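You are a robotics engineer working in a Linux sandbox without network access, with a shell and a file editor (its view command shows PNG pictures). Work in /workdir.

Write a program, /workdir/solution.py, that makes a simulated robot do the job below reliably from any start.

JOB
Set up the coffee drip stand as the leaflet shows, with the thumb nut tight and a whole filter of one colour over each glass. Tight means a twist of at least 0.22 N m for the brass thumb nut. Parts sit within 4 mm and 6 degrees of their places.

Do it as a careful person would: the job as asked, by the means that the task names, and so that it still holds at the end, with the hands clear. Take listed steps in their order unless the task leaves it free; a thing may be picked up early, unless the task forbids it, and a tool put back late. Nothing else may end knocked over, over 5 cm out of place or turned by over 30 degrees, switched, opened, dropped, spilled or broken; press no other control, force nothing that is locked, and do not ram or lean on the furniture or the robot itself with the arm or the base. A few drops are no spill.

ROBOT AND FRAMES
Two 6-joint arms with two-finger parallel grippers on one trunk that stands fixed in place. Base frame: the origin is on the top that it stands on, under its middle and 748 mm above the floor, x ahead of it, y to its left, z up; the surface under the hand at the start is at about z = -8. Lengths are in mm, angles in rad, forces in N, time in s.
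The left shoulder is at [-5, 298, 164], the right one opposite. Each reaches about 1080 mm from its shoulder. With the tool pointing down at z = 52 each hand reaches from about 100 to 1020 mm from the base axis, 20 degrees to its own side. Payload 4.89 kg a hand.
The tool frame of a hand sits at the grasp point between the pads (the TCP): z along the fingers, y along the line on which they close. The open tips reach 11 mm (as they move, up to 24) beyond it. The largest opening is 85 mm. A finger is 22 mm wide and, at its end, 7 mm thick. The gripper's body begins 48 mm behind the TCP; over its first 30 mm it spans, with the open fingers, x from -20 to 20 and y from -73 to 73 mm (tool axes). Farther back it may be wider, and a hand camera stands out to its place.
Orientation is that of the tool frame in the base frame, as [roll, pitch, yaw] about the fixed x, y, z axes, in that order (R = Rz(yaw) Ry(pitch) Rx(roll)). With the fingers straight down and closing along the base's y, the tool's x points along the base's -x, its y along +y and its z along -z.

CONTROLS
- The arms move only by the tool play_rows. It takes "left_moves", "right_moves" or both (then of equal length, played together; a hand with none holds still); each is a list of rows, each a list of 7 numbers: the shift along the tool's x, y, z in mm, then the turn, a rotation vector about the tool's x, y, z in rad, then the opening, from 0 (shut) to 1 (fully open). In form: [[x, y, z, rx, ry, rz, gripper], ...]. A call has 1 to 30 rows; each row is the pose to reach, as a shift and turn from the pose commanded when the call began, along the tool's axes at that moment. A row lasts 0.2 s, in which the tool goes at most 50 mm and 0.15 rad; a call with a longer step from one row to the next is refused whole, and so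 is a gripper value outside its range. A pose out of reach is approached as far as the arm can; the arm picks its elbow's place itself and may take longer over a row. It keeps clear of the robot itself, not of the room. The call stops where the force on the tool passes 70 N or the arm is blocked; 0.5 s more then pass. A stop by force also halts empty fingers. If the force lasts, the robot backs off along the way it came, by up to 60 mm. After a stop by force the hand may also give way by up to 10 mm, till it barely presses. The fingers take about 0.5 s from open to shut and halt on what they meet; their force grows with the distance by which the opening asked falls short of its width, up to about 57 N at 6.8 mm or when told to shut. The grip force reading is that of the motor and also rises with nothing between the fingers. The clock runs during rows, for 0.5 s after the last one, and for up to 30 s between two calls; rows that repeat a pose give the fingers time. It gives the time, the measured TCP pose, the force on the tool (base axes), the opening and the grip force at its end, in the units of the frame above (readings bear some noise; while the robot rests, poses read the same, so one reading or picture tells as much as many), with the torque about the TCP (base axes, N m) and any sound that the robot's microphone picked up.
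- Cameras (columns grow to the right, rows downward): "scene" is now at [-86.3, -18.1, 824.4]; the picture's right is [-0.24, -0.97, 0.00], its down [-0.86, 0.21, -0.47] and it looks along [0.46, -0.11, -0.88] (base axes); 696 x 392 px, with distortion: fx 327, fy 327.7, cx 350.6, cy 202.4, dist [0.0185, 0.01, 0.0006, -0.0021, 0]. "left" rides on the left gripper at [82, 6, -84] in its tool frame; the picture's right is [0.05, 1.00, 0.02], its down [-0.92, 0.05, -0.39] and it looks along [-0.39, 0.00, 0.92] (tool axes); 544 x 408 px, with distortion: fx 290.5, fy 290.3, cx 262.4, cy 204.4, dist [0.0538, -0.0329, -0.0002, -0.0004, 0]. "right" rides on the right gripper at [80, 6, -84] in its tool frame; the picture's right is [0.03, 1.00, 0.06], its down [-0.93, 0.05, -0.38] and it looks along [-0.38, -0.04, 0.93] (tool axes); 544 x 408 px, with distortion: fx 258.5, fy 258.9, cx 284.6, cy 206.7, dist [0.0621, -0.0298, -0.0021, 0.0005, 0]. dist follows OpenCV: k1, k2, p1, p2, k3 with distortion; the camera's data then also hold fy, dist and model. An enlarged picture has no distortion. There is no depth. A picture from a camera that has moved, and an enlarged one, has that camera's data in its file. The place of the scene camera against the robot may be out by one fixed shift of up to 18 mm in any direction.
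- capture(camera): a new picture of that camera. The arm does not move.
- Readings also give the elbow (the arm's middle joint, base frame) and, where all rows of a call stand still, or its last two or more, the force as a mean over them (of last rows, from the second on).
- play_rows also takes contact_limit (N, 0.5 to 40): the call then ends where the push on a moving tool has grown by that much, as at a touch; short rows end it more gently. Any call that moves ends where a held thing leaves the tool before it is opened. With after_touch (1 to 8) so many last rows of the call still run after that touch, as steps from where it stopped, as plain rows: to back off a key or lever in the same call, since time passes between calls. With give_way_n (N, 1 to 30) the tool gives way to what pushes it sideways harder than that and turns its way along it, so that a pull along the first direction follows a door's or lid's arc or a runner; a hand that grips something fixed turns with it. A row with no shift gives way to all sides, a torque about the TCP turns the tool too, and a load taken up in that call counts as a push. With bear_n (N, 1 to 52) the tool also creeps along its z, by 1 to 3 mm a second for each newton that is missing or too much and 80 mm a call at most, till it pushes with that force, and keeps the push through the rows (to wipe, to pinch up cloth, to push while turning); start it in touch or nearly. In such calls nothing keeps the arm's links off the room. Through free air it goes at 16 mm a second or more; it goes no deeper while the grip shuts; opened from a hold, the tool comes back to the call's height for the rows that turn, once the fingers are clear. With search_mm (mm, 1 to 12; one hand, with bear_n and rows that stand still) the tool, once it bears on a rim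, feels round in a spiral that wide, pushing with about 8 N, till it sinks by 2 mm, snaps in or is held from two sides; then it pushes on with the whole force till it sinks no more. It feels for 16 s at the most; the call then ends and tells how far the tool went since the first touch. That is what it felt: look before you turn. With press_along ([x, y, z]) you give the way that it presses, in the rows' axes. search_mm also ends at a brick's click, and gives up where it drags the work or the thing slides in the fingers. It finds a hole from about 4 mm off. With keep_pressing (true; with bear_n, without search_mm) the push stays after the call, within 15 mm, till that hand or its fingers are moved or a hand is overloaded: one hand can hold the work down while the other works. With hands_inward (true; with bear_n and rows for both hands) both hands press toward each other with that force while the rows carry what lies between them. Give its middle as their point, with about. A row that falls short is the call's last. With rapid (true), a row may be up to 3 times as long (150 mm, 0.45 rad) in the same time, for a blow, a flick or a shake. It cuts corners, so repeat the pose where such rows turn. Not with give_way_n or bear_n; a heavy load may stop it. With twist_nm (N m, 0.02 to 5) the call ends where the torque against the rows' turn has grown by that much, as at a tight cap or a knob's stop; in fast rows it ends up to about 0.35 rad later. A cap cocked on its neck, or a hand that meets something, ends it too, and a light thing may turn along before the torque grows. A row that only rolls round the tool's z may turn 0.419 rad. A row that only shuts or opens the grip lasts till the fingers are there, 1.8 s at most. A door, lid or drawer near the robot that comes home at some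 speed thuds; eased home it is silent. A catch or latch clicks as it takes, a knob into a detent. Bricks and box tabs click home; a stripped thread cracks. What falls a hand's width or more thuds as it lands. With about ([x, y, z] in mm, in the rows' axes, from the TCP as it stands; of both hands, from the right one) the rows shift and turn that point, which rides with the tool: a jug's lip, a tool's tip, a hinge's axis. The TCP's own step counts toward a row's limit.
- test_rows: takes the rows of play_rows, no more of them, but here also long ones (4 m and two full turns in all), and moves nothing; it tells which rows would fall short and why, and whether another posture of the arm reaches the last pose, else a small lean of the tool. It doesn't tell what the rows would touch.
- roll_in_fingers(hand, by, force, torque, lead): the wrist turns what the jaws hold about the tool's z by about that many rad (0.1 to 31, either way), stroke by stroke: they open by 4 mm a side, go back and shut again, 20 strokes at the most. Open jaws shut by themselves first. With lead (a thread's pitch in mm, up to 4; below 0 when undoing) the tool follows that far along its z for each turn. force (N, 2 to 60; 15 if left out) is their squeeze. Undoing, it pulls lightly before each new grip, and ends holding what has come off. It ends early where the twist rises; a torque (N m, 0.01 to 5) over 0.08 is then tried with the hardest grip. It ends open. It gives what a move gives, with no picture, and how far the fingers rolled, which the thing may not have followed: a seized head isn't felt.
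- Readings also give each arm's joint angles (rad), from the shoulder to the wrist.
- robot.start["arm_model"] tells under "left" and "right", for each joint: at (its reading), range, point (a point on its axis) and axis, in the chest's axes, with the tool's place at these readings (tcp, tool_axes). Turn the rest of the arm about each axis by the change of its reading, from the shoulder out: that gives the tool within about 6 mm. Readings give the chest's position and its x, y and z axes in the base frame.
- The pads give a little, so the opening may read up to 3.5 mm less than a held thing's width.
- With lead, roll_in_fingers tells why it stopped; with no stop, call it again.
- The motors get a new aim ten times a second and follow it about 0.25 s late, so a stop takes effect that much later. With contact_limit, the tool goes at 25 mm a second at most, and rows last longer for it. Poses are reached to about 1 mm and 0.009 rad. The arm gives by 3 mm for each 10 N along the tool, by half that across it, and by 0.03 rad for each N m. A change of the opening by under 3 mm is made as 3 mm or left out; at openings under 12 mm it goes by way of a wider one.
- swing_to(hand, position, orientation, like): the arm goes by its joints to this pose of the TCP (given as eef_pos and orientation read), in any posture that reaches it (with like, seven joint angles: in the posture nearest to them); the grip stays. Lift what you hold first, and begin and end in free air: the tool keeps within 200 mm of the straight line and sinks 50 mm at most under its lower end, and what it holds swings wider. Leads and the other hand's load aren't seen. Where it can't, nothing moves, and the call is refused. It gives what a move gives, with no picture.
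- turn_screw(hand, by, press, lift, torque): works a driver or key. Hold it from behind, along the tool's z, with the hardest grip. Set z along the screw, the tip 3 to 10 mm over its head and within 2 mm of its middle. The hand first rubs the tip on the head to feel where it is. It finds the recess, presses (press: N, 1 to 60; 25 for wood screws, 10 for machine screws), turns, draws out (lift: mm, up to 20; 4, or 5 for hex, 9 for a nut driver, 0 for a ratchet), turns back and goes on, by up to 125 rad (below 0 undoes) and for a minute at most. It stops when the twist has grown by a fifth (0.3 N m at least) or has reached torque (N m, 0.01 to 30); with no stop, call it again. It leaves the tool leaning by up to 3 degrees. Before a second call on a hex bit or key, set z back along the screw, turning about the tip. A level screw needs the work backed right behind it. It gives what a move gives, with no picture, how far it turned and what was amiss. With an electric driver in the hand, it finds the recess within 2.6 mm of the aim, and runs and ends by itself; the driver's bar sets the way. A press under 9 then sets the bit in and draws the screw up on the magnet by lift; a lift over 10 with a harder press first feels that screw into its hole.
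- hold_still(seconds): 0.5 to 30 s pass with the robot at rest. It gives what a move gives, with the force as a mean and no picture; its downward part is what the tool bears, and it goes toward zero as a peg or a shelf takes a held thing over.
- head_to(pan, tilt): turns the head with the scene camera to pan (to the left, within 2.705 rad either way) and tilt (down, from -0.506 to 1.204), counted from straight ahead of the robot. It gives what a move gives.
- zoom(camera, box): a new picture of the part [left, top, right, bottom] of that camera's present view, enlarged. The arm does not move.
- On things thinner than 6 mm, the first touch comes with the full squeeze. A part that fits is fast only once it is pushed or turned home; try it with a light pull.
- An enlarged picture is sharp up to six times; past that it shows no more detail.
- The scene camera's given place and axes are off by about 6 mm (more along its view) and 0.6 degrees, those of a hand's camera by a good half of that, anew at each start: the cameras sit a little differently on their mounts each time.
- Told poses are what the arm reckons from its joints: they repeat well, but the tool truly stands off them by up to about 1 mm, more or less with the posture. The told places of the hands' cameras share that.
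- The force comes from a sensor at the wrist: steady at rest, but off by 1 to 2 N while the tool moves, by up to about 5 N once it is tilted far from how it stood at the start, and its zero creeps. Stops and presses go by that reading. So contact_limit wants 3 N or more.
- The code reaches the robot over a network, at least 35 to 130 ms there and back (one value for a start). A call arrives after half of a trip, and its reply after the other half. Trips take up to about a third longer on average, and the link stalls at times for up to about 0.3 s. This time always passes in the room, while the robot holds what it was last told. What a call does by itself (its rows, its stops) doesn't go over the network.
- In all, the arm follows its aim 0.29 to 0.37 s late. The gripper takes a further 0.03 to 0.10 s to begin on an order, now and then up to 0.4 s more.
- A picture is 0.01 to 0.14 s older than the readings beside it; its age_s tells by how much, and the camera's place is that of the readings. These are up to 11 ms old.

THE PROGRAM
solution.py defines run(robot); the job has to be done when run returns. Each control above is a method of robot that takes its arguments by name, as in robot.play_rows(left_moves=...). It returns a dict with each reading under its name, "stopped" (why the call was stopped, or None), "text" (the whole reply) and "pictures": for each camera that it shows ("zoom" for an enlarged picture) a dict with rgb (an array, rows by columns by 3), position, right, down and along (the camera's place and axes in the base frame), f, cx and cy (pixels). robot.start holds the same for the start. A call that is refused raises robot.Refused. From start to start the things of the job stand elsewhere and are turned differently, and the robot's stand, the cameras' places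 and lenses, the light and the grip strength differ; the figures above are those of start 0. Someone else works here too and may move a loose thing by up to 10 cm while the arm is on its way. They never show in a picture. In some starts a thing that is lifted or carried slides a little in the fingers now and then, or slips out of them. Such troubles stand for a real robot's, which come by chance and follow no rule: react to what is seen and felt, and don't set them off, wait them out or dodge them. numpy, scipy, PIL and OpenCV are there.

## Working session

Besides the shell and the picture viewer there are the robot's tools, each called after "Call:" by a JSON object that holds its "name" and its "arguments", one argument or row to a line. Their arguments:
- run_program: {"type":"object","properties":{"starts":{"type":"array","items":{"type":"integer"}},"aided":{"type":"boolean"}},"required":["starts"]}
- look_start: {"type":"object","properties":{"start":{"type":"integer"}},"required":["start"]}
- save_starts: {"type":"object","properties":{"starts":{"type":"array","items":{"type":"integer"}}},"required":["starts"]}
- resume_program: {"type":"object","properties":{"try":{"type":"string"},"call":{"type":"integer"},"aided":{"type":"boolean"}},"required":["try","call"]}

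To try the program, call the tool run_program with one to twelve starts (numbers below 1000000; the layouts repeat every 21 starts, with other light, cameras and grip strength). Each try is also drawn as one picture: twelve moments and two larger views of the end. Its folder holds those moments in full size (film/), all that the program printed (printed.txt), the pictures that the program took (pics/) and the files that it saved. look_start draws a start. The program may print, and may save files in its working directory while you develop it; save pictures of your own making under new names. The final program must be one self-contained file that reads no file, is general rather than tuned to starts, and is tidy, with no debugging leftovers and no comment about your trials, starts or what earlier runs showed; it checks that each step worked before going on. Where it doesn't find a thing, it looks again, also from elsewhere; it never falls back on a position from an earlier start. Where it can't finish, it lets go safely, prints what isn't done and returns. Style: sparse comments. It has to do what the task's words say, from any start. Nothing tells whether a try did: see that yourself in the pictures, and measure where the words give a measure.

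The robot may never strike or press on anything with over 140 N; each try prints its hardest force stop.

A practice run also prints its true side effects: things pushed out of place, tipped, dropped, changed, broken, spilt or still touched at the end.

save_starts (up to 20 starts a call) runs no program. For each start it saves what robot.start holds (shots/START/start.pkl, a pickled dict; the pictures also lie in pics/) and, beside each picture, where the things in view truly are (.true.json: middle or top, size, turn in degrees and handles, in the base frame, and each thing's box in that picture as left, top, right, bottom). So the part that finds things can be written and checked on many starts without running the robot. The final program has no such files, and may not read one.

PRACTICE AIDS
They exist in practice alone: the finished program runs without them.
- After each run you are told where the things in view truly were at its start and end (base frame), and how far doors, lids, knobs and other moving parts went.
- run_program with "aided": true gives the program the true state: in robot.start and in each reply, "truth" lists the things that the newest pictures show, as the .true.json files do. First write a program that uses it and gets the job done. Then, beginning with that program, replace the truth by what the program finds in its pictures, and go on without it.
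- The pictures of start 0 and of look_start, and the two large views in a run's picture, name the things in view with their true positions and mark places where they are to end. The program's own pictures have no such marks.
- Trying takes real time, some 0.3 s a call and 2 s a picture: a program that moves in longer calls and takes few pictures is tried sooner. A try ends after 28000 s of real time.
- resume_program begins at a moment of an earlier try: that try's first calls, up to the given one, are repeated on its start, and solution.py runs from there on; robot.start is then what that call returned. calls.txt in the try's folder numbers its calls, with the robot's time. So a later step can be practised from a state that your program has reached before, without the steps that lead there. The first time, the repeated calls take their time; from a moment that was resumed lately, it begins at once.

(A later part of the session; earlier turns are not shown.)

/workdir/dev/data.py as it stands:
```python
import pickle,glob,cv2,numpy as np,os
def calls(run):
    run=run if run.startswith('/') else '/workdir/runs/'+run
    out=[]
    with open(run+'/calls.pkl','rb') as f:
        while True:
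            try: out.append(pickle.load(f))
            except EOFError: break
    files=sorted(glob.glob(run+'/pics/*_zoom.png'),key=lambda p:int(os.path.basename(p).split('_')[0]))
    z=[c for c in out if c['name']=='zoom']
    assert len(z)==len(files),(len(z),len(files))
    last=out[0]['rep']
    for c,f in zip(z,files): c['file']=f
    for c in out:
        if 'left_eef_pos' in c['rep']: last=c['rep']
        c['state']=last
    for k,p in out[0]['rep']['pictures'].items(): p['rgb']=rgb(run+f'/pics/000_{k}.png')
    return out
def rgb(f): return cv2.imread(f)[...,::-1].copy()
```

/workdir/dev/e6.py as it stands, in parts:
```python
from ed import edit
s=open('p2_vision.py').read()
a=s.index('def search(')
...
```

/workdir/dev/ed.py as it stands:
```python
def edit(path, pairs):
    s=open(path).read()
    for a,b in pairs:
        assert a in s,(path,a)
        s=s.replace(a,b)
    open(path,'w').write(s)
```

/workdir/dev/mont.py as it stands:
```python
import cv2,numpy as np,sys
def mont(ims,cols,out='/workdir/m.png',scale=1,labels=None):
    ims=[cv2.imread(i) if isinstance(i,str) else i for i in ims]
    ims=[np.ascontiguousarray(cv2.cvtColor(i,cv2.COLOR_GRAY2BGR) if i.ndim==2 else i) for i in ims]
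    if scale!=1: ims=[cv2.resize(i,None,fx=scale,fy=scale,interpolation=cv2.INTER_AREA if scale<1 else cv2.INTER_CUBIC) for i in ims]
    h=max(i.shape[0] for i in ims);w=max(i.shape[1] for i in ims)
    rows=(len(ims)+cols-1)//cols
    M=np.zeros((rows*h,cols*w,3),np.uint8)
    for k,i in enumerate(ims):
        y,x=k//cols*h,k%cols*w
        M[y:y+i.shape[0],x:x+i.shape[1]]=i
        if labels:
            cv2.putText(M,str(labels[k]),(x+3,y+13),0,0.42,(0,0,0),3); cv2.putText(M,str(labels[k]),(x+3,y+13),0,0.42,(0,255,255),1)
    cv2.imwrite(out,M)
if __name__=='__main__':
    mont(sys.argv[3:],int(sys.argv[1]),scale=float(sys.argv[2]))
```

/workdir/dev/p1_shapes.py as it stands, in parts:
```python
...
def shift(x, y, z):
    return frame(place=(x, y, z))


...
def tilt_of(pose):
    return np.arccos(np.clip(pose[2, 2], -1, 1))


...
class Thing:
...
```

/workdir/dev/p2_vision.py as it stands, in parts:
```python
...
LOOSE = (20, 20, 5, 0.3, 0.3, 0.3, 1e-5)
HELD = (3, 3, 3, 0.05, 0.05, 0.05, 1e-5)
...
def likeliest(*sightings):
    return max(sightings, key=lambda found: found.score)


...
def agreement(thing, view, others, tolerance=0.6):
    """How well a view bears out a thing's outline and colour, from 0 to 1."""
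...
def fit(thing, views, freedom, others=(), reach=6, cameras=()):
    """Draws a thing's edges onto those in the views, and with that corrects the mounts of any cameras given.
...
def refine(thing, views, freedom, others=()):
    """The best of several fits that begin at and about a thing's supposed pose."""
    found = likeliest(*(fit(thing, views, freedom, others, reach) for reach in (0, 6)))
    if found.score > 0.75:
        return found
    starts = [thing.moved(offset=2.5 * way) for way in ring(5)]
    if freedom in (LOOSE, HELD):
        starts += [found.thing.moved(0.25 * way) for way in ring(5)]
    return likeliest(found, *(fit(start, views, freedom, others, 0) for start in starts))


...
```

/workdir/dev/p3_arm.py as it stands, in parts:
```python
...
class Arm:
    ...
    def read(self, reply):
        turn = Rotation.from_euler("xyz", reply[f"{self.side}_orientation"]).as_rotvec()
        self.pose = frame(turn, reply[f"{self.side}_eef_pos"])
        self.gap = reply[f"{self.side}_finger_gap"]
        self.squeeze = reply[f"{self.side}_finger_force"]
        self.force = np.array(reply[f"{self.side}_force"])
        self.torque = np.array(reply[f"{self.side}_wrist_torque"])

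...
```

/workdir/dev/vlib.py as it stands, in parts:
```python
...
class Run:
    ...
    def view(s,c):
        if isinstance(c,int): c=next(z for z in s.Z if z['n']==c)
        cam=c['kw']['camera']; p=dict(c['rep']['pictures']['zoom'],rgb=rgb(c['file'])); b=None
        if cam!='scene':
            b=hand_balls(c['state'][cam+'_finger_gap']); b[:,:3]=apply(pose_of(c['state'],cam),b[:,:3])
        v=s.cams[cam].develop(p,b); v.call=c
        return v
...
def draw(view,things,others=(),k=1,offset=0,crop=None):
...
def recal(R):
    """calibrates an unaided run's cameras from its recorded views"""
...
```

```bash
cd /workdir/dev; cat > t_d.py <<'E'
from vlib import *
import re
ims=[];labs=[]
for d in sorted(glob.glob('/workdir/runs/026_*')):
    R=Run(os.path.basename(d))
    out=open(d+'/out.txt').read(); recal(R)
    for col in ('green','red'):
        p=np.array(re.findall(r'place\? %s saucer \S+ \[(.*?)\]'%col,out)[0].split(),float)
        sa=Thing('saucer',col,None,R.scale); sa.pose=shift(*p)@shift(0,0,-sa.height/2)
        t=Thing('chamber',col,shift(0,0,8*R.scale)@sa.pose,R.scale)
        c=next(z for z in R.Z if z['tag']==col+' chamber' and 'confirm' in z['stack']); v=R.view(c)
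        s1,t1=refine(t,[v],LOOSE,[sa]); s2,t2=refine(t,[v],(20,20,5,1e-4,1e-4,.2,1e-5),[sa]); s3,t3=refine(t,[v],(20,20,5,.02,.02,.2,1e-5),[sa])
        print(R.name,col,*[f'{s:.2f} {(x.middle-t.middle).round(1)} {tilt_of(x.pose):.2f} |' for s,x in ((s1,t1),(s2,t2),(s3,t3))],flush=True)
        if tilt_of(t1.pose)>.04: ims+=[draw(v,[x],[sa],crop=300) for x in (t1,t2)]; labs+=[R.name,'upright']
mont(ims,4,labels=labs)
E
time python3 t_d.py
```

```text
026_start420 green 0.70 [0.7 0.2 0.8] 0.01 | 0.68 [0.6 0.2 0.7] 0.00 | 0.70 [0.6 0.2 0.9] 0.01 |
026_start420 red 0.74 [0.7 0.3 0.7] 0.01 | 0.73 [0.7 0.2 0.6] 0.00 | 0.74 [0.7 0.3 0.7] 0.01 |
026_start421 green 0.62 [ 0.6 -0.2  0.3] 0.01 | 0.62 [ 0.8 -0.2  0.7] 0.00 | 0.63 [ 0.7 -0.2  0.5] 0.01 |
026_start421 red 0.67 [ 0.6 -0.7  0.7] 0.01 | 0.67 [ 0.5 -0.7  0.4] 0.00 | 0.67 [ 0.6 -0.7  0.7] 0.01 |
026_start422 green 0.66 [0.2 0.1 0.4] 0.01 | 0.64 [0.2 0.  0.4] 0.00 | 0.66 [0.2 0.1 0.4] 0.01 |
026_start422 red 0.80 [ 0.4 -0.5  0.3] 0.01 | 0.79 [ 0.5 -0.7 -0.4] 0.00 | 0.81 [ 0.4 -0.5  0.4] 0.01 |
026_start424 green 0.67 [-0.2 -0.6  0. ] 0.01 | 0.64 [-0.1 -0.6  0.1] 0.00 | 0.67 [-0.2 -0.6  0.1] 0.01 |
026_start424 red 0.63 [0.4 0.7 0.4] 0.01 | 0.68 [ 0.3  0.7 -0. ] 0.00 | 0.63 [0.4 0.7 0.4] 0.01 |
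026_start425 green 0.69 [0.1 0.6 0.1] 0.01 | 0.68 [ 0.2  0.9 -0.9] 0.00 | 0.70 [-0.   0.9  0.1] 0.01 |
026_start425 red 0.71 [-0.4  0.2  0.4] 0.01 | 0.69 [-0.4  0.2  0.2] 0.00 | 0.71 [-0.5  0.2  0.3] 0.01 |
026_start428 green 0.65 [1.4 1.1 1.2] 0.09 | 0.63 [0.1 0.1 0.3] 0.00 | 0.66 [0.2 0.2 0.4] 0.01 |
026_start428 red 0.77 [-0.3  0.3  0.8] 0.01 | 0.75 [-0.3  0.1  0.7] 0.00 | 0.77 [-0.3  0.3  0.8] 0.01 |
026_start429 green 0.60 [0.2 0.2 0.6] 0.01 | 0.59 [0.1 0.3 0.5] 0.00 | 0.60 [0.2 0.3 0.6] 0.01 |
026_start429 red 0.69 [ 0.5 -0.2  0.6] 0.01 | 0.68 [ 0.6 -0.3  0.2] 0.00 | 0.69 [ 0.5 -0.2  0.5] 0.01 |
026_start430 green 0.68 [0.6 0.5 0.5] 0.01 | 0.67 [0.5 0.8 0.4] 0.00 | 0.68 [0.6 0.5 0.6] 0.01 |
026_start430 red 0.70 [-0.6  0.6  0.6] 0.01 | 0.69 [-0.7  0.5  0.5] 0.00 | 0.70 [-0.6  0.5  0.6] 0.01 |
026_start431 green 0.67 [-0.4  1.8  0.9] 0.01 | 0.66 [-0.5  1.9  0.6] 0.00 | 0.67 [-0.4  1.8  0.8] 0.01 |
026_start431 red 0.82 [-0.5  0.3  0.6] 0.01 | 0.80 [-0.8  0.6  0.9] 0.00 | 0.81 [-0.7  0.7  1.2] 0.01 |
026_start432 green 0.73 [-0.3  0.   0.6] 0.01 | 0.72 [-0.4  0.2  0.7] 0.00 | 0.73 [-0.3  0.2  0.6] 0.01 |
026_start432 red 0.73 [-0.1  0.2  0.6] 0.01 | 0.72 [-0.2  0.3  0.5] 0.00 | 0.74 [-0.1  0.3  0.6] 0.01 |
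026_start434 green 0.69 [-0.5 -0.   0.9] 0.01 | 0.69 [-0.6  0.1  1. ] 0.00 | 0.69 [-0.5  0.   1.1] 0.01 |
026_start434 red 0.71 [-0.  -0.5  1. ] 0.01 | 0.71 [-0.  -0.5  0.9] 0.00 | 0.71 [-0.  -0.5  1. ] 0.01 |
026_start436 green 0.60 [1.  0.4 0.2] 0.01 | 0.59 [0.9 0.7 0.3] 0.00 | 0.60 [0.9 0.7 0.5] 0.01 |
026_start436 red 0.60 [ 0.7 -0.4 -1.2] 0.01 | 0.61 [ 0.8 -0.3  0.2] 0.00 | 0.60 [ 0.7 -0.4 -1.1] 0.01 |
real	0m13.409s
user	0m12.893s
sys	0m0.280s
```

View /workdir/m.png

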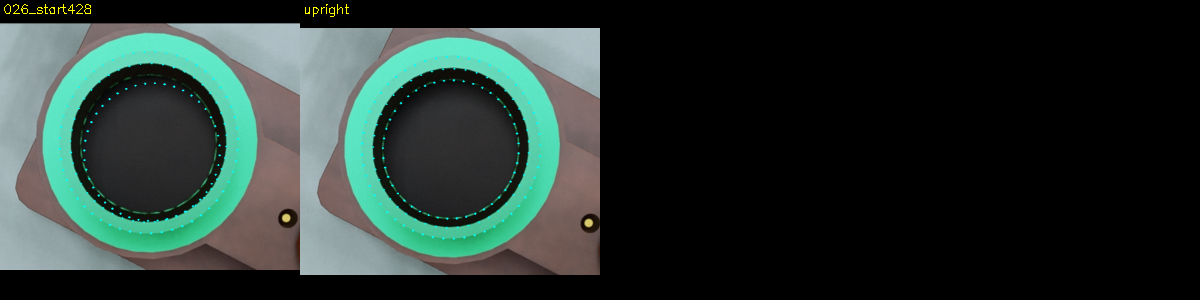

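```bash
cd /workdir/dev; python3 - <<'E'
from ed import edit
edit('p2_vision.py',[('''    return likeliest(found, *(fit(start, views, freedom, others, 0) for start in starts))
''','''    rival = likeliest(*(fit(start, views, freedom, others, 0) for start in starts))
    return rival if rival.score > found.score + 0.05 else found
''')])
E
sed -i 's#026_\*#026_start428#' t_d.py; python3 t_d.py; cat > t_c.py <<'E'
from vlib import *
import re
ims=[];labs=[]
R=Run('026_start425'); recal(R)
out=open('../runs/026_start425/out.txt').read()
P=re.findall(r'measure_hold\? brass nut \S+(?: LOW)? \[(.*?)\]',out)
Z=[z for z in R.Z if z['tag']=='brass nut' and 'measure_hold' in z['stack']]
for p,c in zip(P,Z):
    v=R.view(c); t=Thing('nut','brass',None,R.scale); t.pose=shift(*np.array(p.split(),float))@shift(0,0,-t.height/2)
    s,t=refine(t,[v],HELD); agreement(t,v,()); print(c['n'],s,agreement.last)
    ims.append(draw(v,[t],crop=320)); labs.append(c['n'])
R=Run('026_start428'); recal(R)
for c in R.Z:
    if 138<c['n']<155 and c['kw']['box'][2]-c['kw']['box'][0]>540: ims.append(cv2.resize(cv2.imread(c['file']),(320,240))); labs.append(c['n'])
mont(ims,4,labels=labs)
E
python3 t_c.py; grep "find_parts wooden" ../runs/026_start428/out.txt
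```

```text
026_start428 green 0.65 [1.4 1.1 1.2] 0.09 | 0.63 [0.1 0.1 0.3] 0.00 | 0.66 [0.2 0.2 0.4] 0.01 |
026_start428 red 0.77 [-0.3  0.3  0.8] 0.01 | 0.75 [-0.3  0.1  0.7] 0.00 | 0.77 [-0.3  0.3  0.8] 0.01 |
173 0.5420004607324944 (np.float64(0.8684670209742389), np.float64(0.5485600303201115))
177 0.41399278984068927 (np.float64(0.7520548785749438), np.float64(0.49983829657236734))
195 0.4276477317998784 (np.float64(0.6489276859674968), np.float64(0.5719320890073682))
199 0.7317382478285315 (np.float64(0.8800112508021884), np.float64(0.6875))
  find_parts wooden bridge 0.81 [ 248.9 -193.4   -3.6] tilt 0 
  find_parts wooden bridge 0.80 [ 170.1 -207.2   -3.6] tilt 0 
```

View /workdir/m.png

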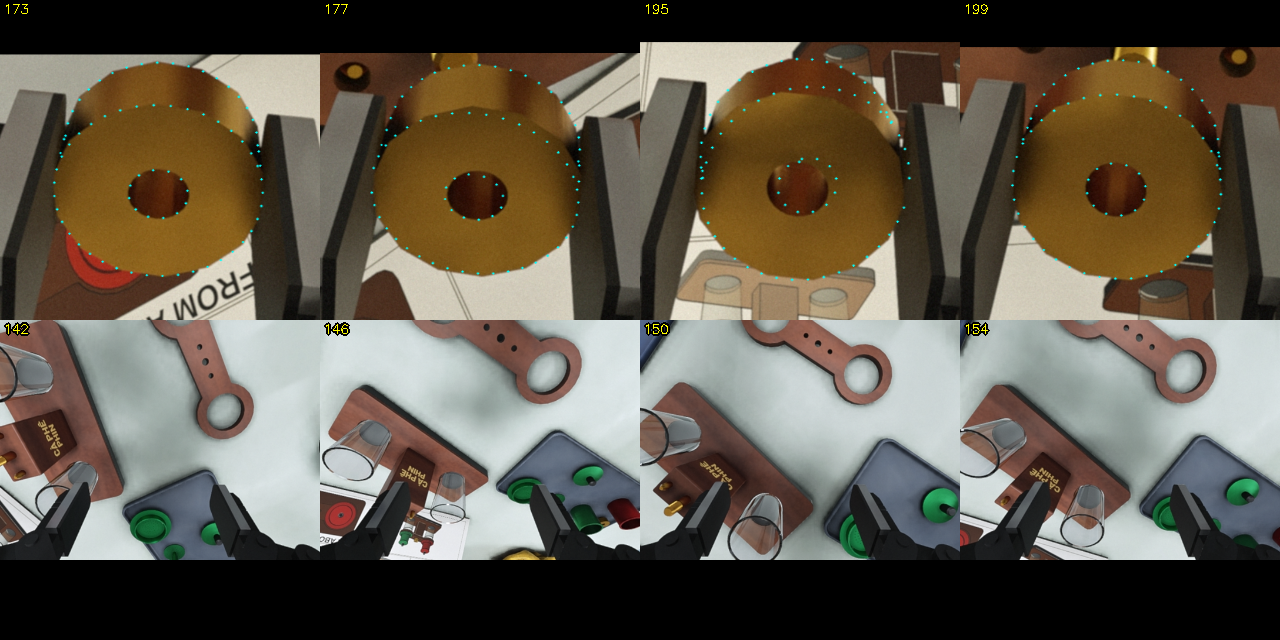

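```bash
cd /workdir && ls dev && wc -l dev/p*.py && cat dev/build.sh
```

```text
aided_job.py
build.sh
cal
cal_all.py
data.py
e1.py
e2.py
e3.py
e4.py
e5.py
e6.py
ed.py
ex1.py
ex2.py
ex3.py
ex4.py
ex5.py
exp.py
fake.py
lib0.py
mont.py
o1.txt
old
p1_shapes.py
p2_vision.py
p3_arm.py
p4_job.py
rec.py
resume.py
rz.py
shapes_fit.py
summ.py
t.py
t_a.py
t_b.py
t_c.py
t_d.py
t_label.py
t_place.py
t_search.py
vlib.py
x1.py
  301 dev/p1_shapes.py
  333 dev/p2_vision.py
  243 dev/p3_arm.py
  621 dev/p4_job.py
 1498 total
#!/bin/bash
# build.sh dev|final
cd /workdir/dev
if [ "$1" = final ]; then cat p1_shapes.py p2_vision.py p3_arm.py p4_job.py | grep -v '# DEV$' > ../solution.py
else cat p1_shapes.py p2_vision.py p3_arm.py p4_job.py rec.py > ../solution.py; fi
python3 -m py_compile ../solution.py && wc -l ../solution.py
```

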